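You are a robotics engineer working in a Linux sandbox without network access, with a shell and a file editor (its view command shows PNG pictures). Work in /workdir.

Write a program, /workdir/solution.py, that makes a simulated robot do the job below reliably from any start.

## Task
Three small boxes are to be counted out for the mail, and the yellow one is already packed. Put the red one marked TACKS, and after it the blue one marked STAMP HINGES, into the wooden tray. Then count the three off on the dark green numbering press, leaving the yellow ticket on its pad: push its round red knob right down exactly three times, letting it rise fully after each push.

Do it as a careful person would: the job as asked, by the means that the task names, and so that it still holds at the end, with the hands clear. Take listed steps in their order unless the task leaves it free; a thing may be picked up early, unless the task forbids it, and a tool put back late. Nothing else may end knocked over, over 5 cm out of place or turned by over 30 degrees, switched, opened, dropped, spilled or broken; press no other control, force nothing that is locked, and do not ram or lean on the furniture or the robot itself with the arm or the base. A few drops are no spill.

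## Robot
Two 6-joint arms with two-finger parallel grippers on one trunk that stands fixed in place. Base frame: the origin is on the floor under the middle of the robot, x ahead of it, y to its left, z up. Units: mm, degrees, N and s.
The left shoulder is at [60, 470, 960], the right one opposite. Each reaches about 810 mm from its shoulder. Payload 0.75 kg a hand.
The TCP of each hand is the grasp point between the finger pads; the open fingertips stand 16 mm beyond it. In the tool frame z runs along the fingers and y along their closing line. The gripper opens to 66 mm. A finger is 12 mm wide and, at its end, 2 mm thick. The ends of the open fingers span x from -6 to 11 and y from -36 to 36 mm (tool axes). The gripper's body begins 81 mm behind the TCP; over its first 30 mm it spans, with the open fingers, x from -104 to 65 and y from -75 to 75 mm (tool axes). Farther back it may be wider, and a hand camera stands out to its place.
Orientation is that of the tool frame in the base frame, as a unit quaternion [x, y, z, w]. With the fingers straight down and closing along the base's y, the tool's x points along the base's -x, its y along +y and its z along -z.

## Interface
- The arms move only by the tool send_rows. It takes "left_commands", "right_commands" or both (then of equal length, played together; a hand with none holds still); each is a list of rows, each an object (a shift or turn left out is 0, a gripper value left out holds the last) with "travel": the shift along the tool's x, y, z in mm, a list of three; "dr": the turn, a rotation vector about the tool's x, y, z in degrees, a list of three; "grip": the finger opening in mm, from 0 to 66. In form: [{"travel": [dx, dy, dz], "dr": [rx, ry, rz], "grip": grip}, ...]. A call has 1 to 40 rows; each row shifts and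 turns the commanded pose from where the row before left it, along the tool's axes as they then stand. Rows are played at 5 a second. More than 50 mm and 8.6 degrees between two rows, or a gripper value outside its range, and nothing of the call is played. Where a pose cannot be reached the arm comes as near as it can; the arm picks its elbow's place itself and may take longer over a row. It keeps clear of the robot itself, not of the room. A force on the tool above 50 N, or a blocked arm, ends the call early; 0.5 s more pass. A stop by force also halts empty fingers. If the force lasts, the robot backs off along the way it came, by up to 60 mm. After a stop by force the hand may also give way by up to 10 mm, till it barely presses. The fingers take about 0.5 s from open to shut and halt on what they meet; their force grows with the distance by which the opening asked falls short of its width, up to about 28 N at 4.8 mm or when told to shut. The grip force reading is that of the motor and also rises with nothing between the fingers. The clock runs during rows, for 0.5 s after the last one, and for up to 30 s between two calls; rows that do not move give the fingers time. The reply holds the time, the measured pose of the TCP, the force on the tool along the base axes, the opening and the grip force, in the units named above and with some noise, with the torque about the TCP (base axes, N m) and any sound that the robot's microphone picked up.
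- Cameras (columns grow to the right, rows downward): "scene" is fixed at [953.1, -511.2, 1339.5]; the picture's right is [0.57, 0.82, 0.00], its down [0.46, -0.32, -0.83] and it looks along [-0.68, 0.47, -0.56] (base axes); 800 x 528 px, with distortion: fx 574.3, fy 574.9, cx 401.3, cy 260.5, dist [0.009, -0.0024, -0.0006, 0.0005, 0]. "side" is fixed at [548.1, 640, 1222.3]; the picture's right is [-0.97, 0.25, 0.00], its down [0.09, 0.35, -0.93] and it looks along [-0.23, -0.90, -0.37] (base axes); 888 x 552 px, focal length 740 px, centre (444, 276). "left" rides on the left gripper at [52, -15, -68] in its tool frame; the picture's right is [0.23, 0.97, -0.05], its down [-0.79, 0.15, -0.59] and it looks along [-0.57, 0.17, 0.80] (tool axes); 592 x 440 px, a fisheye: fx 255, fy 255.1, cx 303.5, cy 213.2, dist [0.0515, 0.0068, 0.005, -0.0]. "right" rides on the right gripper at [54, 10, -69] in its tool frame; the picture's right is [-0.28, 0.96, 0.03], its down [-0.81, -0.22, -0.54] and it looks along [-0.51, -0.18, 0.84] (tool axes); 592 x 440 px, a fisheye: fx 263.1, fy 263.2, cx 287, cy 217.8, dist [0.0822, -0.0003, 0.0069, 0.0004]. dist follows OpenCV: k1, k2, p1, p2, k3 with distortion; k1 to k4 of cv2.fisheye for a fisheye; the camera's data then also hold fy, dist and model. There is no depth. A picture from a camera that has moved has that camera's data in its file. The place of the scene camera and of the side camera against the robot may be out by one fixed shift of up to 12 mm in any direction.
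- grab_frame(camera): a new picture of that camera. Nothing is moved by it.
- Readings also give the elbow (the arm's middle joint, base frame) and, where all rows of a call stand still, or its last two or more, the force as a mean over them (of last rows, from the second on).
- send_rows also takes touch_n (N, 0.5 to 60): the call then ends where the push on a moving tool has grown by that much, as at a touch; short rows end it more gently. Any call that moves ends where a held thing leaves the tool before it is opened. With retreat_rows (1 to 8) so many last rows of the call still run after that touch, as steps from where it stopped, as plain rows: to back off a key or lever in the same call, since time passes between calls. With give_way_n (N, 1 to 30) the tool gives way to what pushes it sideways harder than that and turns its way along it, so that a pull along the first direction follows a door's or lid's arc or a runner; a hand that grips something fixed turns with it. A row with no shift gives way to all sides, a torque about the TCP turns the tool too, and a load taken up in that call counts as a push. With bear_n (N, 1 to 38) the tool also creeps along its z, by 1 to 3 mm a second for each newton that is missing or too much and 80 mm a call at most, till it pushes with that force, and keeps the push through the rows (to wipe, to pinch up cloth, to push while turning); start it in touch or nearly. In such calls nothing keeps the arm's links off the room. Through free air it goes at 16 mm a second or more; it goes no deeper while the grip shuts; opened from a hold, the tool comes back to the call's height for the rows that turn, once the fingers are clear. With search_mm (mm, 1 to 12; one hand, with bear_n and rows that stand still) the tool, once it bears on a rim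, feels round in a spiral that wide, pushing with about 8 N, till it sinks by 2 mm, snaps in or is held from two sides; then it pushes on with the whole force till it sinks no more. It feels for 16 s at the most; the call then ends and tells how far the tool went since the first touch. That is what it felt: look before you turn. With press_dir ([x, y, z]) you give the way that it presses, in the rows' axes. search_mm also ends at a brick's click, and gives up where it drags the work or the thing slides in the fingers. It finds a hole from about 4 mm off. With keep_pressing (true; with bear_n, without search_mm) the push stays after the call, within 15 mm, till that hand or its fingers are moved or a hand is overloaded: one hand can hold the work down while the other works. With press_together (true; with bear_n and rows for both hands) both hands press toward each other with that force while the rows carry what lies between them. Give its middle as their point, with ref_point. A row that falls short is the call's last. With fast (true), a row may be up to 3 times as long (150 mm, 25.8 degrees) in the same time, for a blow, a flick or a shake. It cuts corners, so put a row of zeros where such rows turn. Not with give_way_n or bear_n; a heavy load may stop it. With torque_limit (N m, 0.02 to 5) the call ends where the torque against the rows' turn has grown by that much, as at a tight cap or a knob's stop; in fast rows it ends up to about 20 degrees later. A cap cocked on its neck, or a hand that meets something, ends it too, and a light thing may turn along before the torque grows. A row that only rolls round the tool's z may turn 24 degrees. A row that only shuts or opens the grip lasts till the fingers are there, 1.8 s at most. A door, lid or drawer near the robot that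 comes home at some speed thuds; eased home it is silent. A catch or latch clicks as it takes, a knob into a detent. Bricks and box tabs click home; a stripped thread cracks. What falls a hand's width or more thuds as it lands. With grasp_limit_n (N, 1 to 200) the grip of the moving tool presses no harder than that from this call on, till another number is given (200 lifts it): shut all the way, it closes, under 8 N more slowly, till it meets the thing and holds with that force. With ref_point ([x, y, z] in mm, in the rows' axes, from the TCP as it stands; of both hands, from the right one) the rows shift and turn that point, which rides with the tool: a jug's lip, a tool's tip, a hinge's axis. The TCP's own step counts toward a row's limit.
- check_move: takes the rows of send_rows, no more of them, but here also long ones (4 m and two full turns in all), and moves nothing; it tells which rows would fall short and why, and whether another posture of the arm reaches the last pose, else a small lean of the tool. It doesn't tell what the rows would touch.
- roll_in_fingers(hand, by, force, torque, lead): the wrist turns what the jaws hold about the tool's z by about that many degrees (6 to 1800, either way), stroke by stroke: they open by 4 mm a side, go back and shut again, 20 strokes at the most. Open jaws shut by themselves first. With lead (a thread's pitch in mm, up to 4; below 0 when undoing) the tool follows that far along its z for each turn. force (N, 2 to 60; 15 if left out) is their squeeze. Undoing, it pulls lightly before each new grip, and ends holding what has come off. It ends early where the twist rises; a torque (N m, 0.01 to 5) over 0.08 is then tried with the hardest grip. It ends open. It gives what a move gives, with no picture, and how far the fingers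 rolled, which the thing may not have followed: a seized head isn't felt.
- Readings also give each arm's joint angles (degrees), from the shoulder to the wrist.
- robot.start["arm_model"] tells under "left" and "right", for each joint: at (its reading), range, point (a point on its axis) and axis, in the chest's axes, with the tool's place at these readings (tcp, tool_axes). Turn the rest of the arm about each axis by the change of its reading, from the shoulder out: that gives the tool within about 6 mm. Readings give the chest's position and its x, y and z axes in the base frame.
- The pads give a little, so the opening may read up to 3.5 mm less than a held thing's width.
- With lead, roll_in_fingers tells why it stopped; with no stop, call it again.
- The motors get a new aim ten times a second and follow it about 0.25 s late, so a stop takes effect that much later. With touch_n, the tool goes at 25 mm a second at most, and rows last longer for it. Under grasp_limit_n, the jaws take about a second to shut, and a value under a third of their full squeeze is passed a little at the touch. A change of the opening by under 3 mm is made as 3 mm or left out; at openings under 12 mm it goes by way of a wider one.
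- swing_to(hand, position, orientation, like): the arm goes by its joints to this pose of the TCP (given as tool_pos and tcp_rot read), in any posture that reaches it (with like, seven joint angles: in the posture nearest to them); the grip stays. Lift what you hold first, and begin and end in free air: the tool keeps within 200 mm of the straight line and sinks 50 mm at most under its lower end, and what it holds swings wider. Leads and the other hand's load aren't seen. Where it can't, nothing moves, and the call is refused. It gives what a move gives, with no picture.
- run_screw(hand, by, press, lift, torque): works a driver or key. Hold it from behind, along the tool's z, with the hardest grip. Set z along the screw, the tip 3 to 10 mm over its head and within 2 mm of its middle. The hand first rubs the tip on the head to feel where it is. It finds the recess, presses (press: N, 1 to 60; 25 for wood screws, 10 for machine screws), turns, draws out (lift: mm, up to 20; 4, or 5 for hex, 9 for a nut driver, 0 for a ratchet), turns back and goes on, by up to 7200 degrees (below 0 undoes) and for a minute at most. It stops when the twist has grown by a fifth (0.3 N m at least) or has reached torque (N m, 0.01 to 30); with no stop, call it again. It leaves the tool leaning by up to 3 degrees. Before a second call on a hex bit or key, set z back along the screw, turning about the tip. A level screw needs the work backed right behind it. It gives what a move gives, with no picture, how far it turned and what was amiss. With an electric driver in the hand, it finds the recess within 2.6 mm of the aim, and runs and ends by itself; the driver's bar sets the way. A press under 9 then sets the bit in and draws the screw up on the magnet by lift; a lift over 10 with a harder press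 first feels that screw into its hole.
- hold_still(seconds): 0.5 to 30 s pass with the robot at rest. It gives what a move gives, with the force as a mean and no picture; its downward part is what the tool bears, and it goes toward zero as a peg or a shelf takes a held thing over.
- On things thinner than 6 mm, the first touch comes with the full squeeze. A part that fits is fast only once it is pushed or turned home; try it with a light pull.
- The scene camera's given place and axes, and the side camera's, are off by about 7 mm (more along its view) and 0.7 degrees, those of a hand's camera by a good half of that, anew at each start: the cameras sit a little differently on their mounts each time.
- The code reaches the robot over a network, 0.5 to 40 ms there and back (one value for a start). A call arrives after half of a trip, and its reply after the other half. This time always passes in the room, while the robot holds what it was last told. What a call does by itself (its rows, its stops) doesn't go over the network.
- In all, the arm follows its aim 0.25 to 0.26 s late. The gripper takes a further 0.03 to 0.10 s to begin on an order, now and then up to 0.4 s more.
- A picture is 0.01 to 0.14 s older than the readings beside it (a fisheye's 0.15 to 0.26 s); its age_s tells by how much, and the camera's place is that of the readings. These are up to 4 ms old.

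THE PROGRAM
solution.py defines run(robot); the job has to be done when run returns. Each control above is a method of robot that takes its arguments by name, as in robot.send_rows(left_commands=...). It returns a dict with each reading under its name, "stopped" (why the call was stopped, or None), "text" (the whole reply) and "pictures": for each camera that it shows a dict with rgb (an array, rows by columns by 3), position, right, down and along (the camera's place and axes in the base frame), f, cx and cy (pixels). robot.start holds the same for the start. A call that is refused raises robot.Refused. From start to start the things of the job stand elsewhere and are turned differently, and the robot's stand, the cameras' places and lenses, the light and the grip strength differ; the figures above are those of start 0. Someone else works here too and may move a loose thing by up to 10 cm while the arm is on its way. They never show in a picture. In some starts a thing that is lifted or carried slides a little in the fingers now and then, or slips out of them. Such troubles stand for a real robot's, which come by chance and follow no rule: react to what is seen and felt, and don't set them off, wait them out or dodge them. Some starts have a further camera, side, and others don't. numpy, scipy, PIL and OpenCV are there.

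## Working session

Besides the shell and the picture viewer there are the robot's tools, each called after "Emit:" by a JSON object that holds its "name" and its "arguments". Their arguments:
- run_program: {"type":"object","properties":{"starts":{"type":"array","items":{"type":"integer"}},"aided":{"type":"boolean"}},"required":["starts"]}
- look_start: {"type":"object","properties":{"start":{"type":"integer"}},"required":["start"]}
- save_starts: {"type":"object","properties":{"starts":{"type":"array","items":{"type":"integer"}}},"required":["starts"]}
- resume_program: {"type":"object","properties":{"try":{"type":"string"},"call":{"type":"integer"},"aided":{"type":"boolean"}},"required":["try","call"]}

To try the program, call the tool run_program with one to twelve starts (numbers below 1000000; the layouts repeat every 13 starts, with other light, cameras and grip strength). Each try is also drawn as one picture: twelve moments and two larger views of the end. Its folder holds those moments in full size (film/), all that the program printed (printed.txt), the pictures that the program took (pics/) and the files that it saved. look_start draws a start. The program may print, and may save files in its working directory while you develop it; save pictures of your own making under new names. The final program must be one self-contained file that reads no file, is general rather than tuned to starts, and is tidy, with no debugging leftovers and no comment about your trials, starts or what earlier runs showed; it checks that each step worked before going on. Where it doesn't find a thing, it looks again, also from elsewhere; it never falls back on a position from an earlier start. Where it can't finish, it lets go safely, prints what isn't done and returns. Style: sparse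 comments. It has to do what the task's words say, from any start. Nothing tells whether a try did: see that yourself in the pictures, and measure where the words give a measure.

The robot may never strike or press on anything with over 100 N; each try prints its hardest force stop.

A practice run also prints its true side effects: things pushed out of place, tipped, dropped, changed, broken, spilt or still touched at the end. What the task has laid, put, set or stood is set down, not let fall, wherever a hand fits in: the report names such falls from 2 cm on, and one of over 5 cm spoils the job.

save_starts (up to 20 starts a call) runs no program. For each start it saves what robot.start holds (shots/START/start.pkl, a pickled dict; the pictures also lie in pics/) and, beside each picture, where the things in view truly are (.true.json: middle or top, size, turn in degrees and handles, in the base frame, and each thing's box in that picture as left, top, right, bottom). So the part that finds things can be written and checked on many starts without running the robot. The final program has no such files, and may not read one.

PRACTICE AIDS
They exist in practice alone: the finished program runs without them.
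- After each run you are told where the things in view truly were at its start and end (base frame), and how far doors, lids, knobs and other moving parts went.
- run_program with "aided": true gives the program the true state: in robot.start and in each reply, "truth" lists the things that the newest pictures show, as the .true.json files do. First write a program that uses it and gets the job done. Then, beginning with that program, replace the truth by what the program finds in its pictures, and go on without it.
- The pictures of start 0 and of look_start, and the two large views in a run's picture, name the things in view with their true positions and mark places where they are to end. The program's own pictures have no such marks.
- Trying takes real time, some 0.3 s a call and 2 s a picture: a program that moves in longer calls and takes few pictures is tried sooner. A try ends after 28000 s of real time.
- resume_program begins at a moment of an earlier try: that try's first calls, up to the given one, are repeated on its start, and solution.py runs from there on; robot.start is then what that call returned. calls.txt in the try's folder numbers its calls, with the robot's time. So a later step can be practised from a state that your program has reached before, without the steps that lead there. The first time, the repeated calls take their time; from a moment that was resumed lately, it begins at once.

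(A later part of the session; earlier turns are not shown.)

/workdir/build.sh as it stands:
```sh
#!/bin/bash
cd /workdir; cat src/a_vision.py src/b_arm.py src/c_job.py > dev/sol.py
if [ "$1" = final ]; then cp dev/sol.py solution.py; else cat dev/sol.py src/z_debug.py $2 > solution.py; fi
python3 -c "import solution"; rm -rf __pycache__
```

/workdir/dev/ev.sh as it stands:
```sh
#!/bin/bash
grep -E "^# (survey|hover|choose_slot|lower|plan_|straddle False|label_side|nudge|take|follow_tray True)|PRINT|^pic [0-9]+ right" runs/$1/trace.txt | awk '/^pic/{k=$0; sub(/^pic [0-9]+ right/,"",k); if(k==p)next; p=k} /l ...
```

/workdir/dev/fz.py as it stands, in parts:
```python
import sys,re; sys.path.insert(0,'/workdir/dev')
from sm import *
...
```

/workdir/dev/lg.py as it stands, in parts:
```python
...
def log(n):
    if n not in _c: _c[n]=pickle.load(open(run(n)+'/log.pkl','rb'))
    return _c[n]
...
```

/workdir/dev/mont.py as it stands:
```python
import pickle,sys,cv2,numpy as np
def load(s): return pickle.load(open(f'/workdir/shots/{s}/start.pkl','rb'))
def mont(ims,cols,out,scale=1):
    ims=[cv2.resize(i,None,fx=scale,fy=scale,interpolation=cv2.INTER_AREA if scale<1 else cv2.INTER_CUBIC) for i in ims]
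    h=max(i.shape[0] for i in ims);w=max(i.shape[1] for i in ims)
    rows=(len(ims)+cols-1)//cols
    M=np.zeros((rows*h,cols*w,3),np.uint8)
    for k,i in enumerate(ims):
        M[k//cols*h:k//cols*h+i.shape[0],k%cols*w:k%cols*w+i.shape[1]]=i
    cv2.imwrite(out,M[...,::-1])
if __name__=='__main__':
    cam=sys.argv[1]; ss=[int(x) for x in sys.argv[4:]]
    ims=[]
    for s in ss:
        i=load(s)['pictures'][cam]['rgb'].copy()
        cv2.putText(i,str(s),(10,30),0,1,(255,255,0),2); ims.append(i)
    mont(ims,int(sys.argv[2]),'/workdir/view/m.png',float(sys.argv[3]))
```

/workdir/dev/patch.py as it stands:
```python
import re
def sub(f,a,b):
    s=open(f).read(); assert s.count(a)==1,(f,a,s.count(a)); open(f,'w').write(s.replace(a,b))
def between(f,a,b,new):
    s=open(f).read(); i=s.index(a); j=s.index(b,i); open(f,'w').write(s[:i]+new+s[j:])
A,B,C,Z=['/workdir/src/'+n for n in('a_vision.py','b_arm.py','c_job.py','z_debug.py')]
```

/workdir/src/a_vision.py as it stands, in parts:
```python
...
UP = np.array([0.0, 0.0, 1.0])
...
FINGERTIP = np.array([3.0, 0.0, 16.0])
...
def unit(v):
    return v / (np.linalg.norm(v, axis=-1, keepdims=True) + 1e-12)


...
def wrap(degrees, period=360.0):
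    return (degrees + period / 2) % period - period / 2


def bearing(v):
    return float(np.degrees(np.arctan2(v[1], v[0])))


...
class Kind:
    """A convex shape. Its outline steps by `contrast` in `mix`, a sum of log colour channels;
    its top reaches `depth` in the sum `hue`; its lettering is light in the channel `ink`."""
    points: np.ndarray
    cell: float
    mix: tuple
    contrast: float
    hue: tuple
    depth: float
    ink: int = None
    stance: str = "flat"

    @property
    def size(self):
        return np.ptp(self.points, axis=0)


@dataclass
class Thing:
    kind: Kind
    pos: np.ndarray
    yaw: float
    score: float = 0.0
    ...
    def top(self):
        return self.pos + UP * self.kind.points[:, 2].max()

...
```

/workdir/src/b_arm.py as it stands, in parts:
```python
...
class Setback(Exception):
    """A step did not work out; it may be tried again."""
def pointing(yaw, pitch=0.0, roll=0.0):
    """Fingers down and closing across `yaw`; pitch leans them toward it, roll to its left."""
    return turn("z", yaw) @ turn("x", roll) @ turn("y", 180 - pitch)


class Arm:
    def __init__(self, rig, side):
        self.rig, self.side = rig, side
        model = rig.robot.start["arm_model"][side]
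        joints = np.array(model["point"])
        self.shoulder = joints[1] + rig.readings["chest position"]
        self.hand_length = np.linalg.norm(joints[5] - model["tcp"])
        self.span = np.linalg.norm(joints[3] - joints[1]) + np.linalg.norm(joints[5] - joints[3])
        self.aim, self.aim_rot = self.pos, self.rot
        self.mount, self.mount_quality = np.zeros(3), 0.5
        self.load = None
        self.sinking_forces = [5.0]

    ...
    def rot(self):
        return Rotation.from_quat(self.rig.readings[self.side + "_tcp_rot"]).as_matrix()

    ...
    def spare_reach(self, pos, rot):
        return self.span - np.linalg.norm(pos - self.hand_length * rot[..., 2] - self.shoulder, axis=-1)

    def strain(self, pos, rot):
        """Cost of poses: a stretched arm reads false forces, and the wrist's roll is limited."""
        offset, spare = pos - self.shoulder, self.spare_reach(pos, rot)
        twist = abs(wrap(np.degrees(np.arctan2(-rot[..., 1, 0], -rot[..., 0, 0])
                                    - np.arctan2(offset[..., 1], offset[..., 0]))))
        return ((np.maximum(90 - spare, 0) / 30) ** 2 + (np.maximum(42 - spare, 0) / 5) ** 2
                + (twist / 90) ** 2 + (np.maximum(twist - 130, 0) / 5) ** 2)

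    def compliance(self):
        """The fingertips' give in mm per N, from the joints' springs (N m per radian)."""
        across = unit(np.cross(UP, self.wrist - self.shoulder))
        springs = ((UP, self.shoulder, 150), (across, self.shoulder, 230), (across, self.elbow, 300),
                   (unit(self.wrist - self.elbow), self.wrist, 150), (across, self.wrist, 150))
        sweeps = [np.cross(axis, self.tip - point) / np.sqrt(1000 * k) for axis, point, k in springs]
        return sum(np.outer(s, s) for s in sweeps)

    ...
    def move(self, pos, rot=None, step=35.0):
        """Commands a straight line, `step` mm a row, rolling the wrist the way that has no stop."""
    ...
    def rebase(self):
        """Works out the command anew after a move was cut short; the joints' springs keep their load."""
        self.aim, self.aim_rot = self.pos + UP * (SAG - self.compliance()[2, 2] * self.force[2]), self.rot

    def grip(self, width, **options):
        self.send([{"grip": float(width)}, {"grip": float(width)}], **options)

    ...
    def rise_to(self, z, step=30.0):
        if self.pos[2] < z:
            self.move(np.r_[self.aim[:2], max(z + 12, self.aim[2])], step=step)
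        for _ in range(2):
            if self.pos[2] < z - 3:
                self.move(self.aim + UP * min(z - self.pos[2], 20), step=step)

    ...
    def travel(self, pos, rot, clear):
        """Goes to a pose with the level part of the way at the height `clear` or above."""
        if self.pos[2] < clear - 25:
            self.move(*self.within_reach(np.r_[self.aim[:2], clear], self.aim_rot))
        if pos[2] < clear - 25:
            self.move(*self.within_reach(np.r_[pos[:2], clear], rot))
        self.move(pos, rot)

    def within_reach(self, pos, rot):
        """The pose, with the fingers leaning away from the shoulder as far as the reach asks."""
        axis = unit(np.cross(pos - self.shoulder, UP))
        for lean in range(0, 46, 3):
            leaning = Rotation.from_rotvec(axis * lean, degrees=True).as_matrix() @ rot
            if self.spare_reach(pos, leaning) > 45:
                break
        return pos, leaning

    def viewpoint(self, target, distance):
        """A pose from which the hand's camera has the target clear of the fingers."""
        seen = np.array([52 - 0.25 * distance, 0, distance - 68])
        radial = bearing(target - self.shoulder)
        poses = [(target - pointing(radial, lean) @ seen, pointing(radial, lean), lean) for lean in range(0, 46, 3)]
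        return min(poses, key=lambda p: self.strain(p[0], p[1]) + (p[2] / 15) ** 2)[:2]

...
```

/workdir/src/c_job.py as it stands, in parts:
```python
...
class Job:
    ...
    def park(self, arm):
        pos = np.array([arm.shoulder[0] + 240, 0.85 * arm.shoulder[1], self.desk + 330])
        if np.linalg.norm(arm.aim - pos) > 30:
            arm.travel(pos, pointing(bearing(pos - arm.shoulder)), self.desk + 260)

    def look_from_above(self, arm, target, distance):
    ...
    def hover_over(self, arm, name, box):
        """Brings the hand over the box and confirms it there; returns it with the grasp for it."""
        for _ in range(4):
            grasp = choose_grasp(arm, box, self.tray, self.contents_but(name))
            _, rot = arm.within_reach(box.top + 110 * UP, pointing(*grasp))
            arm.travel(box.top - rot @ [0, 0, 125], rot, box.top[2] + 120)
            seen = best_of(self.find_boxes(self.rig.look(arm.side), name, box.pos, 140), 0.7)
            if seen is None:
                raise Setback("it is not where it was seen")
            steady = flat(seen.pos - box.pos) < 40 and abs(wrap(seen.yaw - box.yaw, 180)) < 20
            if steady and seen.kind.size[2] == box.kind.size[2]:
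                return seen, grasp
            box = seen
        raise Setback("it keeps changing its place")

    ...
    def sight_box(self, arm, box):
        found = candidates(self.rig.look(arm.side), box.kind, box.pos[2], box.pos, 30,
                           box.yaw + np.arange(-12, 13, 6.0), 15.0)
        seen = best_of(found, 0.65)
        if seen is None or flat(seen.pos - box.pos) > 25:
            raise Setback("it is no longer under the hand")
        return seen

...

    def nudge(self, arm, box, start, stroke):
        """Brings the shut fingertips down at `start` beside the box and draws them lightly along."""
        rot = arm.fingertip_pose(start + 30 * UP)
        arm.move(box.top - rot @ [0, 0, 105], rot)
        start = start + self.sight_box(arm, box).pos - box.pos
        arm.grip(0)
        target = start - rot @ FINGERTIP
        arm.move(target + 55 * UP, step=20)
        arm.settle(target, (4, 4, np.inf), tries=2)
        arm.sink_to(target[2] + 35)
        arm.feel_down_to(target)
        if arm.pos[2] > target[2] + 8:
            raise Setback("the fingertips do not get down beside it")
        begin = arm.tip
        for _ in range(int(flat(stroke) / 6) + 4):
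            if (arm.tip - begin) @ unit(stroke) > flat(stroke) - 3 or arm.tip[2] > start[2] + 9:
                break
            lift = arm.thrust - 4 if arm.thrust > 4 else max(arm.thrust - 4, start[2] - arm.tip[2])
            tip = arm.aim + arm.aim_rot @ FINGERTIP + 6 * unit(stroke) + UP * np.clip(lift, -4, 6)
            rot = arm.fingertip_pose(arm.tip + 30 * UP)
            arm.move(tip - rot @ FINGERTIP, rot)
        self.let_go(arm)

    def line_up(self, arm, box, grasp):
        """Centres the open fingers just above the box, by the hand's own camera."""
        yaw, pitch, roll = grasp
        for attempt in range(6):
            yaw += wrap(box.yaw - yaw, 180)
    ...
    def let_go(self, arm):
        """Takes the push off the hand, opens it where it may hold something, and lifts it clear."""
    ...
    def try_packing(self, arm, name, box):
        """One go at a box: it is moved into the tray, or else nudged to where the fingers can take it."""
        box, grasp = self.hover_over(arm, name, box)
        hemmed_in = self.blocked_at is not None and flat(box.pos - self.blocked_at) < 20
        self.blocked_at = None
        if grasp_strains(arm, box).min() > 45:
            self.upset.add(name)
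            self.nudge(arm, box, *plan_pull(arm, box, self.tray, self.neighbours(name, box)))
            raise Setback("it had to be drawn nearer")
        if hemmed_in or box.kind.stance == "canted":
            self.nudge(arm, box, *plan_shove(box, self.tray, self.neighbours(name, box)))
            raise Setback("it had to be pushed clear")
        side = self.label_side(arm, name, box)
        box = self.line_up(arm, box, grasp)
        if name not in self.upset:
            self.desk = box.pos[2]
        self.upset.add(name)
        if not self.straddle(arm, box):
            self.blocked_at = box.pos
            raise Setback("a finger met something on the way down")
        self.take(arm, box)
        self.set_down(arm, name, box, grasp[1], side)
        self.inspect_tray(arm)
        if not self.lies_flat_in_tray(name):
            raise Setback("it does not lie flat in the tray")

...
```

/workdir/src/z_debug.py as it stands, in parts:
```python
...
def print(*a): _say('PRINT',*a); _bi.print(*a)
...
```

Emit:
{"name": "resume_program", "arguments": {"try": "009_start5", "call": 15, "aided": true}}

```text
start 5: the program ran to its end; ended at 486 s after 552 calls; force stops 0; side effects: none; picture: runs/011_start5/film.png
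truly, at the start (base frame, mm): supply box middle [639.0, -257.0, 739.0], turned -81.0 degrees; outgoing mail tray top [460.0, -96.0, 726.0], turned 179.0 degrees; supply box middle [499.0, -349.0, 739.0], turned -72.0 degrees; numbering press knob middle [466.0, 178.0, 797.0], turned to -0.0 degrees (shut 0.0, open 18.0); supply box middle [507.0, -2.0, 743.0], turned 179.0 degrees; lot ticket middle [439.0, 166.0, 735.0], turned -156.0 degrees; outgoing mail tray middle [460.0, -96.0, 739.0], turned 179.0 degrees; numbering press middle [470.0, 179.0, 765.0], turned -66.0 degrees; receipt card middle [629.0, 80.0, 723.0], turned -88.0 degrees; ink pad middle [666.0, -110.0, 729.0], turned -76.0 degrees
truly, at the end (base frame, mm): supply box middle [633.0, -242.0, 739.0], turned -79.0 degrees; outgoing mail tray top [460.0, -96.0, 726.0], turned 179.0 degrees; supply box middle [499.0, -349.0, 739.0], turned -72.0 degrees; numbering press knob middle [466.0, 178.0, 797.0], turned to -0.0 degrees (shut 0.0, open 18.0); outgoing mail tray middle [460.0, -96.0, 739.0], turned 179.0 degrees; cassette case middle [785.0, -375.0, 776.0], turned 23.0 degrees; ink pad middle [666.0, -110.0, 729.0], turned -76.0 degrees; supply box middle [507.0, -2.0, 743.0], turned 179.0 degrees; lot ticket middle [439.0, 166.0, 735.0], turned -156.0 degrees; bookplate card middle [558.0, 440.0, 723.0], turned -67.0 degrees; numbering press middle [470.0, 179.0, 765.0], turned -66.0 degrees
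truly, parts that move: numbering press knob turns from 0 (shut) to 18 (open) degrees: -0 at the start, -0 to -0 on the way, -0 at the end; desk right top drawer slides from 0 (shut) to 360 (open) mm: 0 at the start, 0 to 0 on the way, 0 at the end; postage printer print key slides from 0 (shut) to 3 (open) mm: -0 at the start, -0 to -0 on the way, -0 at the end; postal scale tare key slides from 0 (shut) to 3 (open) mm: -0 at the start, -0 to -0 on the way, -0 at the end
red box: it had to be drawn nearer
red box: the fingers do not line up with it
red box: the fingers do not line up with it
red box: the fingers do not line up with it
red box: the fingers do not line up with it
red box: the fingers do not line up with it
red box: the fingers do not line up with it
red box: the fingers do not line up with it
red box: the fingers do not line up with it
red box: the fingers do not line up with it
red box: the fingers do not line up with it
red box: the fingers do not line up with it
Not done: the red box is not in the tray; the blue box is not in the tray; the knob was pushed 0 of 3 times
```

```bash
cd /workdir && head -75 runs/011_start5/trace.txt | cut -c1-210 | sed -E 's/ +/ /g'
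```

```text
# mount_shift ([-6.1 -3.3 4.4],0.9) 
pic 0 left 
# mount_shift ([-1.2 -2.6 2.6],0.9) 
pic 1 right [([692.0, -226.0, 739.0], -80.0, 0), ([499.0, -349.0, 739.0], -72.0, 0)]
pic 2 left 
pic 3 right [([692.0, -226.0, 739.0], -80.0, 0), ([499.0, -349.0, 739.0], -72.0, 0)]
 mv r 27.6 3 [ 637.9 -253.8 935.4] err [-0.1 1.4 5.4] F [24.6 8.5 1.2] res [-12. -0.9 -11.1] g 66.0 spare 53 
 mv r 30.5 12 [ 405.2 -318.2 1070.9] err [-0.8 1. 8.9] F [14.8 6.3 4.1] res [-8.3 -2. 4.2] g 66.0 spare 122 
pic 4 right [([692.0, -226.0, 739.0], -80.0, 0), ([499.0, -349.0, 739.0], -72.0, 0)]
# survey <[470.7 -92.1 726. ] yaw 174.9 s 0.89 tilt [0.9 0.1] h 35f pic 4> 
# survey <[ 698.6 -224.4 728.4] yaw 94.8 s 0.96 tilt [-0.8 0.8] h 35fL pic 4> 
 mv r 34.3 6 [ 405.6 -148.1 1017.4] err [-6.9 -2.4 18.5] F [-10.1 -10.9 -4.2] res [-2.2 4.6 27.5] g 66.0 spare 102 
pic 5 right [([692.0, -226.0, 739.0], -80.0, 0), ([499.0, -349.0, 739.0], -72.0, 0)]
# inspect_tray None <[465. -94. 725.9] yaw 175.5 s 0.98 tilt [0.9 2. ] h 35f pic 5>{}{}
 mv r 38.4 11 [ 634.2 -288.9 910.6] err [-1.8 2.3 27.2] F [-15.3 -2.5 2.5] res [ 4.8 -2.2 32.2] g 66.0 spare 124 
 mv r 39.2 1 [ 639.9 -287.3 881.2] err [ 3.9 3.9 32.7] F [ 2.8 -0.1 4.3] res [-1.5 5.4 20.7] g 66.0 spare 123 
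pic 6 right [([692.0, -226.0, 739.0], -80.0, 0), ([499.0, -349.0, 739.0], -72.0, 0)]
# hover_over (<[ 697.7 -233.4 724.3] yaw 96.0 s 0.85 tilt [1.9 1.5] h 35fL pic 6>,[ 94.8 25. -20. ]) 
# plan_pull ([ 739. -224.7 747.3],[-77.9 -18.2 0. ]) 
 mv r 43.6 13 [ 627. -258.8 843.8] err [ 2.7 1.1 14.2] F [ 9.6 0.8 -7.6] res [ 2. 7.8 23.2] g 66.0 spare 153 
pic 7 right [([692.0, -226.0, 739.0], -80.0, 0), ([499.0, -349.0, 739.0], -72.0, 0)]
# sight_box <[ 703.5 -229.8 727.7] yaw 90.6 s 0.90 tilt [-1.9 3.9] h 35fL pic 7> 
 mv r 46.0 2 [ 627.2 -259. 843.9] err [ 2.9 0.9 14.3] F [ 7.2 2.5 -7.6] res [ 5.3 2.2 24.9] g 0.0 spare 153 
 mv r 46.7 6 [ 627.2 -259. 843.9] err [ 0. 0. -20.3] F [ 7.3 2.8 -7. ] res [ 1.9 0.5 -11.3] g 0.0 spare 153 {'right hand out of reach, approached as far as the arm can': "row 1 (row 1: the arm can'
 mv r 49.1 3 [ 641.7 -246.6 856.6] err [-0.5 -2.6 -7.6] F [-10.7 -1.6 8.1] res [ 0. -9.1 -18.3] g 0.0 spare 140 
 mv r 50.2 3 [ 655.5 -231.5 854.9] err [-1.7 -2.5 -9.3] F [-9.1 -1.5 8.9] res [ -3. -9.1 -24.5] g 0.0 spare 125 
 mv r 51.1 2 [ 657. -230.6 831.7] err [-0.2 -1.6 -7.5] F [-9.1 -4.3 10.7] res [ -5.5 -1.9 -25.5] g 0.0 spare 121 
 mv r 52.1 2 [ 657.5 -230. 806.6] err [ 0.3 -1. -7.6] F [-8.4 -4.7 10.2] res [ -5.6 0.4 -23.7] g 0.0 spare 116 
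 mv r 52.8 1 [ 658.7 -229. 799.3] err [ 1.5 0. -7. ] F [-7.4 -3. 11.1] res [ -5. -2.6 -26.8] g 0.0 spare 113 
 mv r 53.8 6 [ 668.1 -227.4 797.3] err [ 0. 0. 23.5] F [-8.6 -2.5 10.4] res [-4.5 -4.6 5.7] g 0.0 spare 105 {'right hand out of reach, approached as far as the arm can': "row 2 (row 2: the arm can't take
 mv r 54.5 5 [ 671.5 -227.2 795.7] err [ 0. 0. 25.3] F [-8. -1.7 11. ] res [-5.1 -6.5 4.9] g 0.0 spare 102 {'right hand out of reach, approached as far as the arm can': "row 1 (row 1: the arm can't take
 mv r 56.0 5 [ 716.8 -224.2 783.1] err [ 0.5 1.1 23.7] F [-20.6 -7.3 5.6] res [ 6.5 2. 32.1] g 0.0 spare 57 
 mv r 56.9 2 [ 728.4 -223.1 771.7] err [-1. 2.4 23.3] F [-22.2 -9.9 6.6] res [ 2.7 9.7 31.9] g 0.0 spare 45 
 mv r 57.6 1 [ 733.1 -223.7 763.8] err [-1.2 2.7 23.5] F [-23.3 -8.3 7. ] res [ 4.5 4. 31.8] g 0.0 spare 40 
 mv r 58.4 1 [ 729.7 -225.8 760.9] err [ 0.5 1.7 20.7] F [-12.9 -5.9 4.6] res [ 1.9 6.5 24. ] g 0.0 spare 38 
 mv r 59.1 1 [ 726.2 -227.7 760.8] err [ 2.8 1.2 17.8] F [25. 9.6 -4. ] res [-7.5 -4.4 -2.9] g 0.0 spare 41 
 mv r 59.8 1 [ 719.1 -230.3 760.8] err [ 1.6 -0.1 15. ] F [23.9 8.4 -2.9] res [-10.5 -3.6 -7.5] g 0.0 spare 48 
 mv r 60.5 1 [ 713. -232.7 761.1] err [ 1.3 -1.1 12.3] F [21.9 8. -5.2] res [-6.9 -4.3 -1.2] g 0.0 spare 54 
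 mv r 61.2 1 [ 705.9 -234.5 761.1] err [-0.6 -1.8 9.1] F [ 3.2 1.2 -4.3] res [ 2.2 -0.9 17. ] g 0.0 spare 55 
 mv r 62.0 1 [ 699.8 -236.5 760.9] err [-1.5 -2.6 5.3] F [ 0.9 -1.4 -4.6] res [ 1.7 4.1 17.4] g 0.0 spare 53 
 mv r 62.7 1 [ 693.3 -238.3 761. ] err [-2.9 -3.3 1.1] F [-0.6 -1.3 -6.4] res [ 3.9 2.6 19.3] g 0.0 spare 51 
 mv r 63.4 1 [ 686.2 -239.3 761.3] err [-4.8 -3.2 -3.2] F [ 0.5 -0.4 -7. ] res [ 2. 1.2 14.4] g 0.0 spare 49 
 mv r 64.2 1 [ 680.5 -239.8 764. ] err [-5.2 -2.5 -5.1] F [ 1.7 0.6 -9.1] res [ 3.3 0.8 15.6] g 0.0 spare 48 
 mv r 64.9 1 [ 680.2 -239.6 764.1] err [ 0. 0. -24.5] F [ 2.5 -0.8 -8.2] res [ 5.6 7.4 -6.4] g 0.0 spare 48 {'right hand out of reach, approached as far as the arm can': 'row 1 (row 1: joint 4, 6 at it
 mv r 65.6 1 [ 674.8 -238.6 768.5] err [ 0.3 3. -21.8] F [24.4 8.6 -8.8] res [ -9.1 1. -29.5] g 0.0 spare 55 
 mv r 66.3 1 [ 674.5 -238.7 768.7] err [ 0. 0. -25.8] F [25.6 9.4 -8.8] res [-10.1 -3.2 -35.1] g 0.0 spare 55 {'right hand out of reach, approached as far as the arm can': 'row 1 (row 1: joint 4, 6 at
 mv r 67.0 1 [ 673.4 -237.7 769. ] err [ 0. 0. -26.4] F [ 9.4 3.7 -9.1] res [ 2.7 0.6 -15.5] g 0.0 spare 56 {'right hand out of reach, approached as far as the arm can': 'row 1 (row 1: joint 4, 6 at
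 mv r 67.8 1 [ 669.6 -238.1 770.2] err [ 1.3 1.2 -22.3] F [14.4 4.4 -6.5] res [ -3.6 2.5 -23.4] g 0.0 spare 55 
 mv r 68.6 1 [ 664. -238.8 770.1] err [ 1.3 1.8 -18.5] F [13. 3.9 -5.2] res [ -4.1 2.8 -21.2] g 0.0 spare 59 
 mv r 69.3 1 [ 661.2 -238.6 770.1] err [ 4.1 3.3 -14.6] F [ 9.1 5. -4.6] res [ 2.9 -1.6 -15.2] g 0.0 spare 60 
 mv r 70.0 3 [ 657.8 -239.6 770.7] err [ 0. 0. -22.6] F [18.6 7.7 -8. ] res [ -6. -3.9 -26.3] g 0.0 spare 61 {'right hand out of reach, approached as far as the arm can': 'row 1 (row 1: joint 4, 6 at
 mv r 71.0 2 [ 655.2 -239.6 784.6] err [ -2.6 0. -28.7] F [14.5 6. -9. ] res [ -4.4 -1.9 -24.5] g 0.0 spare 62 
 mv r 71.9 2 [ 654.8 -238.9 805.2] err [ -3. 0.7 -28.1] F [15.2 5.9 -7. ] res [ -7.1 -1. -28. ] g 0.0 spare 62 
 mv r 73.2 2 [ 652.9 -238.7 804.9] err [ -4.9 0.9 -28.4] F [ 0.6 0.9 -8.1] res [ 2.6 2. -10.6] g 65.5 spare 62 
# nudge None 
PRINT red box: it had to be drawn nearer
 mv r 74.1 2 [ 652.9 -238.7 804.9] err [ -4.9 0.9 -28.4] F [ 2.4 0.5 -8.4] res [ 0.8 4.4 -11.4] g 65.5 spare 62 
 mv r 75.0 2 [ 652.2 -240.7 826.1] err [ -5.6 -1.1 -30.8] F [ 4. 0.4 -7.8] res [ -2.4 3.5 -16.3] g 65.5 spare 62 
 mv r 76.0 2 [ 651.6 -240.1 843.4] err [ -6.2 -0.5 -32.3] F [-0.3 -0.3 -7.7] res [ 0. 2.5 -14.1] g 65.5 spare 60 
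pic 8 left 
pic 9 right [([633.0, -242.0, 739.0], -79.0, 0), ([499.0, -349.0, 739.0], -72.0, 0)]
# survey <[ 629. -243.1 720.6] yaw 97.5 s 0.86 tilt [1.6 1. ] h 35fL pic 9> 
 mv r 84.9 2 [ 653.1 -237.9 902.6] err [ -4.7 1.7 -27.4] F [11.9 5.1 -5. ] res [ -6.8 -0.5 -24.2] g 65.5 spare 60 
 mv r 86.0 8 [ 572.3 -202. 929.1] err [ 0. 0. -7.9] F [18.4 9.8 -2. ] res [ -8.3 -5. -15.7] g 65.5 spare 82 {'right hand out of reach, approached as far as the arm can': 'row 3 (row 3: joint 4, 6 at i
pic 10 right [([633.0, -242.0, 739.0], -79.0, 0), ([499.0, -349.0, 739.0], -72.0, 0)]
# inspect_tray None <[459.6 -78.1 727.9] yaw 174.9 s 0.70 tilt [-0.8 0.2] h 35f pic 10>{'yellow': '<[526.1 -43.6 732. ] yaw 174.4 s 0.55 tilt [0. 0.] h 35f pic 10>'}{}
 mv r 88.8 11 [ 571.9 -202.3 928.6] err [ 0. 0. -7.9] F [20. 9.7 -2. ] res [ -9.9 -3.6 -16.5] g 65.5 spare 82 {'right hand out of reach, approached as far as the arm can': 'row 1 (row 1: joint 4, 6 at 
pic 11 right [([633.0, -242.0, 739.0], -79.0, 0), ([499.0, -349.0, 739.0], -72.0, 0)]
# hover_over (<[ 621.6 -241.7 719.7] yaw 97.2 s 0.95 tilt [0.1 0.1] h 35fL pic 11>,[ 97.5 20. -10. ]) 
# label_side 0 
 mv r 90.7 11 [ 571.8 -201.9 928.6] err [ 0. 0. -7.] F [16. 8.4 -1.5] res [ -7.5 -4.2 -14.1] g 65.5 spare 82 {'right hand out of reach, approached as far as the arm can': 'row 1 (row 1: joint 4, 6 at its
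 mv r 91.8 3 [ 577.9 -208.7 929.9] err [ 0. 0. -4.] F [-4.9 -3.2 0. ] res [ 1.9 2.8 -0.7] g 65.5 spare 82 {'right hand out of reach, approached as far as the arm can': 'row 3 (row 3: joint 6 at its end (1
 mv r 92.9 3 [ 587.3 -216.3 929. ] err [0. 0. 4.3] F [-1.4 -0.1 4.1] res [-1. -1.9 -3.3] g 65.5 spare 82 {'right hand out of reach, approached as far as the arm can': 'row 3 (row 3: joint 6 at its end (1
 mv r 94.0 3 [ 594.7 -224.6 915.7] err [ 0. 0. -1.5] F [-13.9 -6.6 1.2] res [6.4 3.7 5.5] g 65.5 spare 82 {'right hand out of reach, approached as far as the arm can': 'row 3 (row 3: joint 6 at its end
 mv r 95.2 3 [ 602.3 -233.9 905.5] err [ 0. 0. -1.3] F [-17.1 -6.3 1.3] res [9.2 1.4 7.8] g 65.5 spare 82 {'right hand out of reach, approached as far as the arm can': 'row 3 (row 3: joint 6 at its end
```

```bash
cd /workdir && grep -o "{'right hand out.*" runs/011_start5/trace.txt | head -6 | cut -c1-700; python3 - <<'E'
import sys; sys.path.insert(0,'dev')
from lg import *
from scipy.spatial.transform import Rotation as R
for i,e in enumerate(log('011_start5')[:12]):
    r=e['read']
    if e['cam']=='right':
        m=R.from_quat(r['right_tcp_rot']).as_matrix(); print(i,r['right_tool_pos'],r['right_joint angles'],np.round(m[:,2]*100),'yaw',S.bearing(m[:,1])-90)
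E
sed -n 8,30p runs/009_start5/trace.txt | cut -c1-250| sed -E 's/ +/ /g'
```

```text
{'right hand out of reach, approached as far as the arm can': "row 1 (row 1: the arm can't take that pose from this posture; short by 20.0 mm and 0.0 degrees)"}
{'right hand out of reach, approached as far as the arm can': "row 2 (row 2: the arm can't take that pose from this posture; short by 7.0 mm and 0.0 degrees)"}
{'right hand out of reach, approached as far as the arm can': "row 1 (row 1: the arm can't take that pose from this posture; short by 7.0 mm and 0.0 degrees)"}
{'right hand out of reach, approached as far as the arm can': 'row 1 (row 1: joint 4, 6 at its end (1 is at the shoulder); short by 6.0 mm and 3.0 degrees)'}
{'right hand out of reach, approached as far as the arm can': 'row 1 (row 1: joint 4, 6 at its end (1 is at the shoulder); short by 6.0 mm and 3.0 degrees)'}
{'right hand out of reach, approached as far as the arm can': 'row 1 (row 1: joint 4, 6 at its end (1 is at the shoulder); short by 5.0 mm and 3.0 degrees)'}
1 [637.9, -255.3, 850.1] [16.7, 50.2, 0.0, 53.0, 13.1, 61.3, -84.6] [ 20.  27. -94.] yaw -265.23136761787686
3 [637.9, -255.3, 850.1] [16.7, 50.2, 0.0, 53.0, 13.1, 61.3, -84.6] [ 20.  27. -94.] yaw -265.23136761787686
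4 [404.2, -318.6, 1071.5] [23.9, 2.0, 0.0, 85.5, -0.2, 90.7, 0.2] [   3.    1. -100.] yaw 23.53830281494281
5 [406.1, -147.2, 1017.5] [43.7, 15.4, 0.0, 78.4, -1.7, 75.6, 1.4] [ 15.  11. -98.] yaw 42.28312250123358
6 [640.3, -287.3, 880.3] [8.8, 36.1, 0.0, 85.6, 63.2, 31.0, -143.4] [ 53.  55. -65.] yaw -268.27583564860527
7 [627.0, -258.9, 843.8] [20.4, 36.0, 0.0, 94.4, 60.1, -0.1, -60.3] [ 72.  26. -65.] yaw 20.362494763958466
9 [651.7, -240.0, 844.1] [22.3, 46.9, 0.0, 62.7, 175.2, -43.0, -175.2] [ 45.  12. -88.] yaw 19.476586706211023
10 [571.9, -202.3, 928.6] [29.3, 32.0, 0.0, 71.6, 173.9, -54.0, -175.3] [ 38.  11. -92.] yaw 26.32173182118079
11 [571.9, -202.3, 928.6] [29.3, 32.0, 0.0, 71.6, 173.9, -54.0, -175.3] [ 38.  11. -92.] yaw 26.32173182118079
# survey <[ 649.8 -254.3 728.4] yaw 99.3 s 0.96 tilt [-0. -0.] h 35 pic 0> 
 mv l 8.2 11 [ 302.4 398.1 1059.6] err [ 2.4 -1.4 -0.4] F [10.3 -4.2 3.7] res [-3.1 1. -3.9] g 66.0 spare 215 [(-0.0, [527.0, 204.0, 797.0])] 
 mv r 10.2 7 [ 411.5 -147.9 1002.1] err [-2.1 -4.8 1.9] F [-11.4 -11.4 -3.5] res [ 3.6 2.2 10.7] g 66.0 spare 98 
pic 4 right
pic 5 scene
pic 6 side
# inspect_tray None <[ 473.5 -101.2 721.1] yaw -4.2 s 0.96 tilt [2.2 2.7] h 35 pic 4>{'yellow': '<[525.7 -4.4 727. ] yaw -1.3 s 0.75 tilt [ 0. -0.] h 35 pic 4>'}{'scene': '<[477.1 -92.4 728.8] yaw -1.3 s 0.93 tilt [ 0. -0.] h 35 pic 5>', 'side': '<
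 mv r 14.1 9 [ 609.9 -296.7 878.6] err [-1.1 -1.1 3.8] F [-16.5 -2.6 1.3] res [ 9.5 -4.4 13.2] g 66.0 spare 96 
pic 7 right
# hover_over (<[ 643.4 -255.3 723.5] yaw 94.6 s 0.98 tilt [0.5 0.6] h 35 pic 7>,[ 99.3 15. -16. ]) 
 mv r 16.7 4 [ 641.7 -254.5 811.2] err [ 0.2 -0.4 3.8] F [-21.7 -6.7 0.7] res [15.7 1.2 22.5] g 66.0 spare 48 
pic 8 right
PRINT red box: it is no longer under the hand
 mv r 18.6 2 [ 642.2 -254.5 811. ] err [ 0.7 -0.4 3.6] F [-23.6 -6.9 1.9] res [16.8 0. 21.4] g 66.0 spare 48 
 mv r 20.0 4 [ 637.4 -255.4 837.1] err [ -4.1 -1.3 -25.9] F [ 0.1 -0.7 -8.1] res [ 1.3 2.7 -8.8] g 66.0 spare 42 
 mv r 20.7 1 [ 638.2 -255.1 850.1] err [ -3.3 -1. -26.8] F [ 0.1 -0.5 -8.8] res [ 2.4 2.6 -8.1] g 66.0 spare 39 
pic 9 scene
pic 10 side
pic 11 left
pic 12 right
# survey <[ 701.3 -218.1 726. ] yaw 99.9 s 0.94 tilt [-0. -0.] h 35 pic 9> 
 mv r 26.0 1 [ 639.6 -254.5 858.8] err [ -1.9 -0.4 -22.2] F [27.4 8.8 -3.1] res [-16.7 -1.6 -36.9] g 66.0 spare 47 
 mv r 27.4 4 [ 632.3 -277.8 862.1] err [ -2.9 2.6 -18.9] F [18.9 3.2 -6.2] res [-10.6 8.7 -21.2] g 66.0 spare 123 
```

View /workdir/runs/011_start5/film.png

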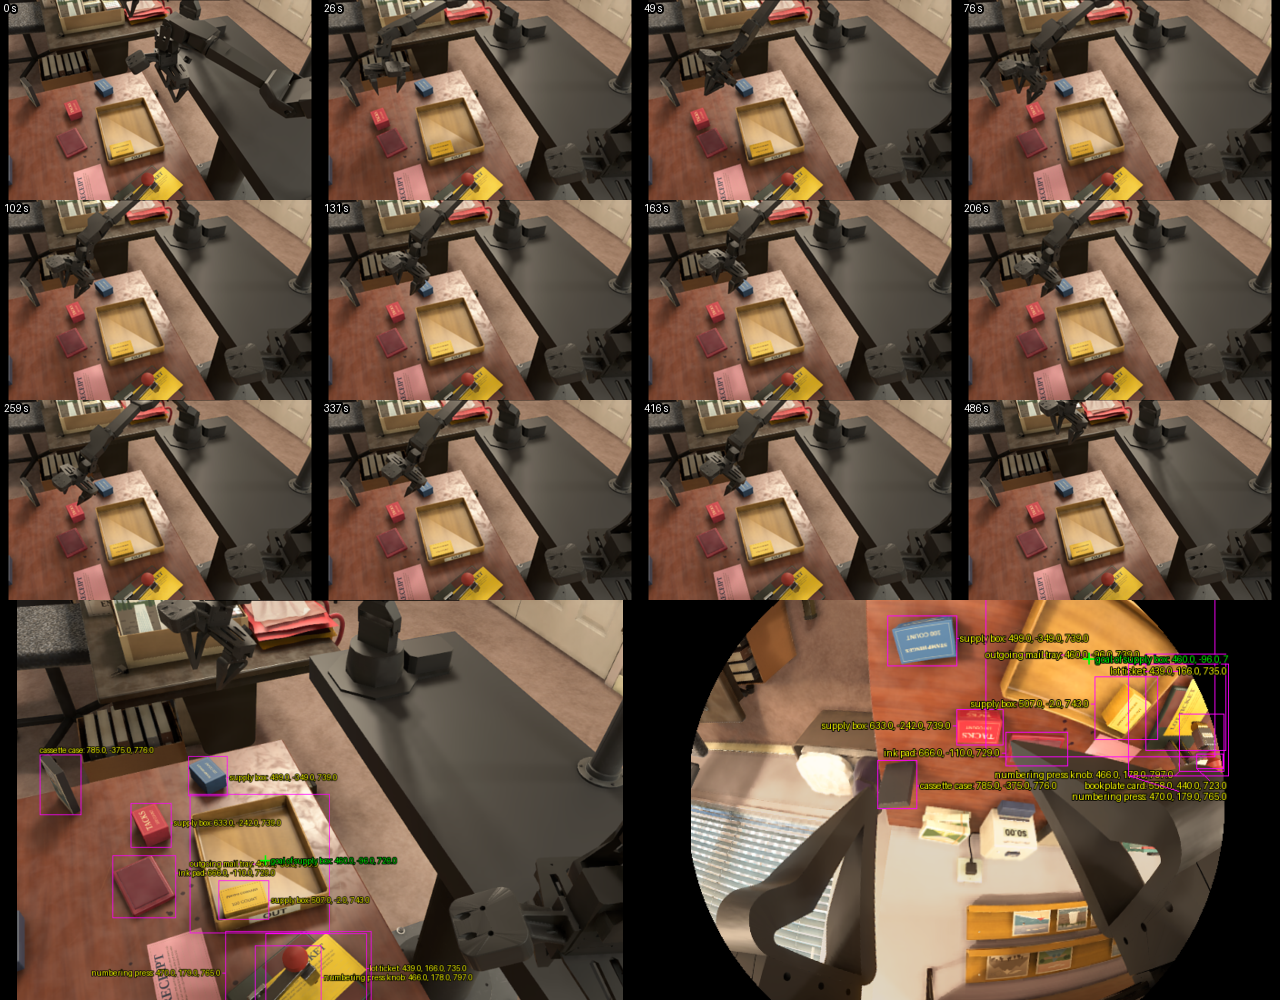

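```bash
cd /workdir && python3 - <<'E'
import sys; sys.path.insert(0,'/workdir/dev')
from patch import *
between(B,'    def strain','    def compliance','''    def wrist_bend(self, pos, rot):
        """Degrees by which the fingers dip below the line of the forearm."""
        wrist = pos - self.hand_length * rot[..., 2] - self.shoulder
        distance = np.linalg.norm(wrist, axis=-1)
        forearm = np.arccos(-wrist[..., 2] / distance) - np.arccos(np.minimum(distance / self.span, 1))
        return np.degrees(forearm - np.arctan2((unit(wrist * [1, 1, 0]) * rot[..., 2]).sum(-1), -rot[..., 2, 2]))

    def strain(self, pos, rot):
        """Cost of poses: a stretched arm reads false forces, a straight wrist flips, and its roll is limited."""
        offset, spare = pos - self.shoulder, self.spare_reach(pos, rot)
        twist = abs(wrap(np.degrees(np.arctan2(-rot[..., 1, 0], -rot[..., 0, 0])
                                    - np.arctan2(offset[..., 1], offset[..., 0]))))
        return ((np.maximum(90 - spare, 0) / 30) ** 2 + (np.maximum(42 - spare, 0) / 5) ** 2
                + np.maximum(20 - self.wrist_bend(pos, rot), 0) ** 2
                + (twist / 90) ** 2 + (np.maximum(twist - 130, 0) / 5) ** 2)

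''')
between(B,'    def within_reach','    def viewpoint','''    def unflip(self, pos, rot):
        """Swings to a pose by the joints, into the usual posture of the wrist."""
        like = [*self.joints[:4], 0.0, 90.0, 0.0]
        try:
            self.rig.readings = self.rig.robot.swing_to(hand=self.side, position=pos.tolist(), like=like,
                                                        orientation=Rotation.from_matrix(rot).as_quat().tolist())
        except self.rig.robot.Refused as refusal:
            raise Setback(f"a swing was refused: {refusal}") from refusal
        self.aim, self.aim_rot = pos, rot
        if self.rig.readings["stopped"]:
            self.rebase()

    def within_reach(self, point, rot, back=0.0):
        """A pose `back` mm short of the point, the fingers leaning away from the shoulder as the reach asks."""
        axis = unit(np.cross(point - self.shoulder, UP))
        for lean in range(0, 46, 3):
            leaning = Rotation.from_rotvec(axis * lean, degrees=True).as_matrix() @ rot
            pos = point - back * leaning[:, 2]
            if self.spare_reach(pos, leaning) > 45 or self.wrist_bend(pos, leaning) < 22:
                break
        return pos, leaning

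''')
sub(B,'''    @property
    def elbow(self):''','''    @property
    def joints(self):
        return self.rig.readings[self.side + "_joint angles"]

    @property
    def flipped(self):
        return self.joints[5] < 0 or abs(self.joints[4]) > 135

    @property
    def elbow(self):''')
sub(B,'''        self.aim, self.aim_rot = self.pos, self.rot
        self.mount''','''        self.aim, self.aim_rot = self.pos, self.rot
        self.mount''')
sub(C,'''        if np.linalg.norm(arm.aim - pos) > 30:
            arm.travel(pos, pointing(bearing(pos - arm.shoulder)), self.desk + 260)
''','''        rot = pointing(bearing(pos - arm.shoulder))
        if arm.flipped:
            arm.rise_to(self.desk + 220)
            arm.unflip(pos, rot)
        elif np.linalg.norm(arm.aim - pos) > 30:
            arm.travel(pos, rot, self.desk + 260)
''')
sub(C,'''            _, rot = arm.within_reach(box.top + 110 * UP, pointing(*grasp))
            arm.travel(box.top - rot @ [0, 0, 125], rot, box.top[2] + 120)
''','''            arm.travel(*arm.within_reach(box.top, pointing(*grasp), 125), box.top[2] + 120)
''')
sub(C,'''        arm.move(box.top - rot @ [0, 0, 105], rot)
        start = start + self.sight_box(arm, box).pos - box.pos
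        arm.grip(0)
        target = start - rot @ FINGERTIP
        arm.move(target + 55 * UP, step=20)
''','''        target = start - rot @ FINGERTIP
        arm.grip(0)
        arm.move(target + 55 * UP, rot, step=20)
''')
sub(C,'def nudge(self, arm, box, start, stroke):','def nudge(self, arm, start, stroke):')
sub(C,'self.nudge(arm, box, *plan_pull','self.nudge(arm, *plan_pull')
sub(C,'self.nudge(arm, box, *plan_shove','self.nudge(arm, *plan_shove')
sub(C,'''beside the box and draws''','''beside a box and draws''')
sub(C,'''                self.let_go(arm)
                return
            except Setback as setback:
                print(f"while letting go''','''                self.let_go(arm)
                if arm.flipped:
                    self.park(arm)
                return
            except Setback as setback:
                print(f"while letting go''')
E
./build.sh; sed -n 40,75p runs/009_start12/calls.txt | tr '\n' ';'; grep -n -B4 -A6 "no longer" runs/009_start12/trace.txt | cut -c1-120
```

```text
40 43.4 s send_rows;41 44.2 s send_rows;42 45.3 s send_rows;43 46.9 s send_rows;44 47.6 s send_rows;45 48.8 s send_rows;46 50.1 s send_rows;47 51.1 s hold_still;48 51.2 s grab_frame;49 51.8 s grab_frame;50 51.9 s grab_frame;51 52.0 s grab_frame;52 52.1 s grab_frame;53 53.1 s hold_still;54 53.2 s grab_frame;55 54.2 s hold_still;56 54.3 s grab_frame;57 59.3 s send_rows;58 60.3 s hold_still;59 60.4 s grab_frame;60 62.1 s send_rows;61 63.1 s hold_still;62 63.1 s grab_frame;63 64.1 s send_rows;64 65.2 s send_rows;65 66.0 s send_rows;66 66.0 s grab_frame;67 66.1 s grab_frame;68 67.2 s hold_still;69 67.2 s grab_frame;70 68.2 s hold_still;71 68.3 s grab_frame;72 71.5 s send_rows;73 72.8 s send_rows;74 73.6 s send_rows;75 74.6 s hold_still;70-pic 20 right
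71-# hover_over (<[ 645.  -299.6  727.4] yaw 72.8 s 0.99 tilt [-1.9 -0.8] h 35 pic 20>,[67.8 25.  -2. ]) 
72-  mv r 62.1 4 [ 643.1 -298.5  800.9] err [-1.7  0.8 -2.4] F [-29.2  -5.3   2.5] res [18.7 -3.2 18.1] g 65.5 spare 45 
73-pic 21 right
74:PRINT blue box: it is no longer under the hand
75-  mv r 64.1 2 [ 643.1 -298.5  800.9] err [-1.7  0.8 -2.4] F [-23.5  -3.8   1.8] res [15.2 -3.6 14.5] g 65.5 spare 45 
76-  mv r 65.2 3 [ 637.8 -299.1  823.6] err [ -7.    0.2 -29.3] F [-4.5 -0.1 -9.2] res [ 3.4 -0.2 -7.9] g 65.5 spare 41 
77-  mv r 66.0 1 [ 638.7 -298.8  839.8] err [ -6.1   0.5 -30.4] F [-4.2 -1.2 -8.5] res [  2.2   2.8 -10.5] g 65.5 spare 
78-pic 22 scene
79-pic 23 side
80-pic 24 left
```

Emit:
{"name": "resume_program", "arguments": {"try": "009_start5", "call": 12, "aided": true}}

```text
start 5: the program ran to its end; ended at 245 s after 242 calls; force stops 0; side effects: none; picture: runs/012_start5/film.png
truly, at the start (base frame, mm): supply box middle [639.0, -257.0, 739.0], turned -81.0 degrees; outgoing mail tray top [460.0, -96.0, 726.0], turned 179.0 degrees; supply box middle [499.0, -349.0, 739.0], turned -72.0 degrees; numbering press knob middle [466.0, 178.0, 797.0], turned to -0.0 degrees (shut 0.0, open 18.0); supply box middle [507.0, -2.0, 743.0], turned 179.0 degrees; lot ticket middle [439.0, 166.0, 735.0], turned -156.0 degrees; outgoing mail tray middle [460.0, -96.0, 739.0], turned 179.0 degrees; numbering press middle [470.0, 179.0, 765.0], turned -66.0 degrees; receipt card middle [629.0, 80.0, 723.0], turned -88.0 degrees; ink pad middle [666.0, -110.0, 729.0], turned -76.0 degrees
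truly, at the end (base frame, mm): supply box middle [434.0, -63.0, 743.0], turned 178.0 degrees; outgoing mail tray top [459.0, -96.0, 726.0], turned 178.0 degrees; supply box middle [457.0, -146.0, 743.0], turned -2.0 degrees; numbering press knob middle [466.0, 178.0, 797.0], turned to -0.0 degrees (shut 0.0, open 18.0); lot ticket middle [439.0, 166.0, 735.0], turned -156.0 degrees; bookplate card middle [558.0, 440.0, 723.0], turned -67.0 degrees; numbering press middle [470.0, 179.0, 765.0], turned -66.0 degrees
truly, parts that move: numbering press knob turns from 0 (shut) to 18 (open) degrees: -0 at the start, -0 to 16.8 on the way, -0 at the end; desk right top drawer slides from 0 (shut) to 360 (open) mm: 0 at the start, 0 to 0 on the way, 0 at the end; postage printer print key slides from 0 (shut) to 3 (open) mm: -0 at the start, -0 to -0 on the way, -0 at the end; postal scale tare key slides from 0 (shut) to 3 (open) mm: -0 at the start, -0 to -0 on the way, -0 at the end; desk right second drawer slides from 0 (shut) to 360 (open) mm: 37.4 at the start, 37.4 to 37.4 on the way, 37.4 at the end
red box: it had to be drawn nearer
Done: both boxes packed and the knob pushed three times.
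```

```bash
cd /workdir && dev/ev.sh 012_start5; awk '/plan_pull/{p=1} p{print} /PRINT red box: it had/{exit}' runs/012_start5/trace.txt | cut -c1-170 | sed -E 's/ +/ /g; s/res \[[^]]*\]//'; grep -c "out of reach" runs/012_start5/trace.txt
```

```text
pic 0 right [([692, -226, 739], -80, 0), ([499, -349, 739], -72, 0)]
# survey <[477 -93 724. ] yaw 175 s 0.89 h 35f pic 3> 
# survey <[ 699 -225 728] yaw 94 s 0.95 h 35fL pic 3> 
# hover_over (<[ 696. -228 723] yaw 96 s 0.85 h 35fL pic 5>,[ 94 25. -20. ]) 
# plan_pull ([ 737 -219 746],[-77 -18 0. ]) 
# nudge None 
PRINT red box: it had to be drawn nearer
pic 7 right [([599, -254, 739], -74, 0), ([499, -349, 739], -72, 0)]
# survey <[ 598 -249 723] yaw 101 s 0.81 h 35fL pic 7> 
# hover_over (<[ 604. -252 722] yaw 102 s 0.94 h 35fL pic 9>,[101 10. -4. ]) 
# take None 
# choose_slot ([433 -63 728],355.1) 
# lower_until_touch -8 
pic 12 right [([434, -63, 743], 178, 0), ([499, -349, 739], -72, 0)]
# survey <[ 488. -359 723] yaw 105 s 0.95 h 35fL pic 14> 
# hover_over (<[ 500 -344 722] yaw 104 s 1.00 h 35fL pic 16>,[285 0. 0. ]) 
# take None 
# choose_slot ([ 456 -147 727],354.6) 
# lower_until_touch 0 
pic 19 right [([434, -63, 743], 178, 0), ([457, -146, 743], -2, 0)]
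# survey <[477 180 864] yaw 24 s 0.88 h 23f pic 25> 
PRINT Done: both boxes packed and the knob pushed three times.
# plan_pull ([ 737.2 -219.5 746.6],[-77.8 -18.8 0. ]) 
 mv r 35.0 2 [ 658. -280. 864.3] err [-1.3 2.8 -2.7] F [-19.4 -3.2 1.6]  g 0.0 spare 57 
 mv r 38.1 12 [ 726.1 -222.9 811.1] err [-1.8 0. -3.5] F [-14.4 -6.4 5.6]  g 0.0 spare 42 
 mv r 39.1 2 [ 725.6 -223. 794.4] err [-2.3 -0.1 -3.7] F [-20.8 -9.4 6. ]  g 0.0 spare 42 
 mv r 40.0 2 [ 727.1 -222.6 784.1] err [-2.5 0.3 -3. ] F [-19.6 -8.1 6.7]  g 0.0 spare 40 
 mv r 40.9 2 [ 727.7 -222. 772.1] err [-2.5 1.1 -4. ] F [-22.4 -7.3 7. ]  g 0.0 spare 38 
 mv r 41.8 2 [ 729.6 -221.7 766. ] err [-0.7 2.1 0.9] F [-20.8 -5.8 7.9]  g 0.0 spare 37 
 mv r 42.5 1 [ 731.3 -221.5 764.8] err [2.1 3.1 6.2] F [-8.9 -2.9 8. ]  g 0.0 spare 36 
 mv r 43.3 1 [ 732.2 -221.8 764.3] err [ 5.4 3.8 10.9] F [18.9 7.7 5.1]  g 0.0 spare 38 
 mv r 44.0 1 [ 732.3 -222. 764.3] err [ 8.5 4.4 15.6] F [18.4 7.5 6.8]  g 0.0 spare 39 
 mv r 44.7 1 [ 731.7 -222.3 764.5] err [10.9 4.8 20.5] F [25.4 9.3 5.5]  g 0.0 spare 40 
 mv r 45.4 1 [ 731. -222.6 764.4] err [12.9 4.9 25.4] F [23.3 8.2 7.1]  g 0.0 spare 42 
 mv r 46.1 1 [ 730.8 -222.8 764.5] err [14.8 4.9 30.3] F [25.2 8. 10.4]  g 0.0 spare 44 
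 mv r 46.9 1 [ 730.6 -222.9 764.5] err [16.6 4.9 35.2] F [22.9 6.5 11. ]  g 0.0 spare 45 
 mv r 47.6 1 [ 730.6 -223. 764.4] err [18.5 4.8 40. ] F [21.4 7.1 14.9]  g 0.0 spare 45 
 mv r 48.3 1 [ 724.5 -225.2 764.6] err [18.2 4. 34.8] F [26.3 8.3 9.5]  g 0.0 spare 51 
 mv r 49.0 1 [ 719.4 -226.4 765.2] err [18.7 4.2 35.2] F [19.4 6.8 9.1]  g 0.0 spare 56 
 mv r 49.8 1 [ 714.9 -227.3 764.4] err [19.9 4.6 34.7] F [22.1 8.4 10. ]  g 0.0 spare 58 
 mv r 50.5 1 [ 708.8 -228.8 764.7] err [19.4 4.4 34.3] F [21.6 8.5 10. ]  g 0.0 spare 62 
 mv r 51.3 1 [ 703.3 -230. 764.1] err [19.5 4.6 33.1] F [18.2 7.3 9.2]  g 0.0 spare 66 
 mv r 52.0 1 [ 698.2 -231. 763.8] err [19.7 4.8 32.8] F [21.4 8.1 8.4]  g 0.0 spare 67 
 mv r 52.8 1 [ 693.2 -231.9 763.4] err [20.1 5.2 33.2] F [23.5 9.2 8.6]  g 0.0 spare 68 
 mv r 53.5 1 [ 688. -233. 762.8] err [20.3 5.3 33.2] F [16.9 5.7 9.6]  g 0.0 spare 69 
 mv r 54.2 1 [ 682.4 -234.3 762.1] err [20. 5.3 32.1] F [-1.1 0.1 13.6]  g 0.0 spare 69 
 mv r 54.9 1 [ 676. -236.2 761.1] err [19. 4.6 26.8] F [17.3 6.6 8.9]  g 0.0 spare 69 
 mv r 55.6 1 [ 668.7 -238.2 760.5] err [16.8 3.7 25.9] F [-5.9 -2.3 11.1]  g 0.0 spare 68 
 mv r 56.4 1 [ 663.5 -239.4 759.6] err [16.9 3.8 23.3] F [ 3. -1. 11.1]  g 0.0 spare 67 
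 mv r 57.1 1 [ 658.5 -240.4 758.6] err [17.5 4.1 20.6] F [22.2 8.1 7.5]  g 0.0 spare 69 
 mv r 58.8 6 [ 635.7 -245.6 806.4] err [ -5.3 -1.1 -30.6] F [-1.2 -0.3 -7.5]  g 0.0 spare 73 
 mv r 59.7 2 [ 636.4 -245.5 824.9] err [ -4.6 -1. -30.7] F [ 0. 0. -9.4]  g 0.0 spare 71 
 mv r 61.1 2 [ 637.5 -244.9 828.4] err [ -3.5 -0.4 -27.2] F [20.3 8.3 -5.3]  g 65.5 spare 71 
# nudge None 
PRINT red box: it had to be drawn nearer
0
```

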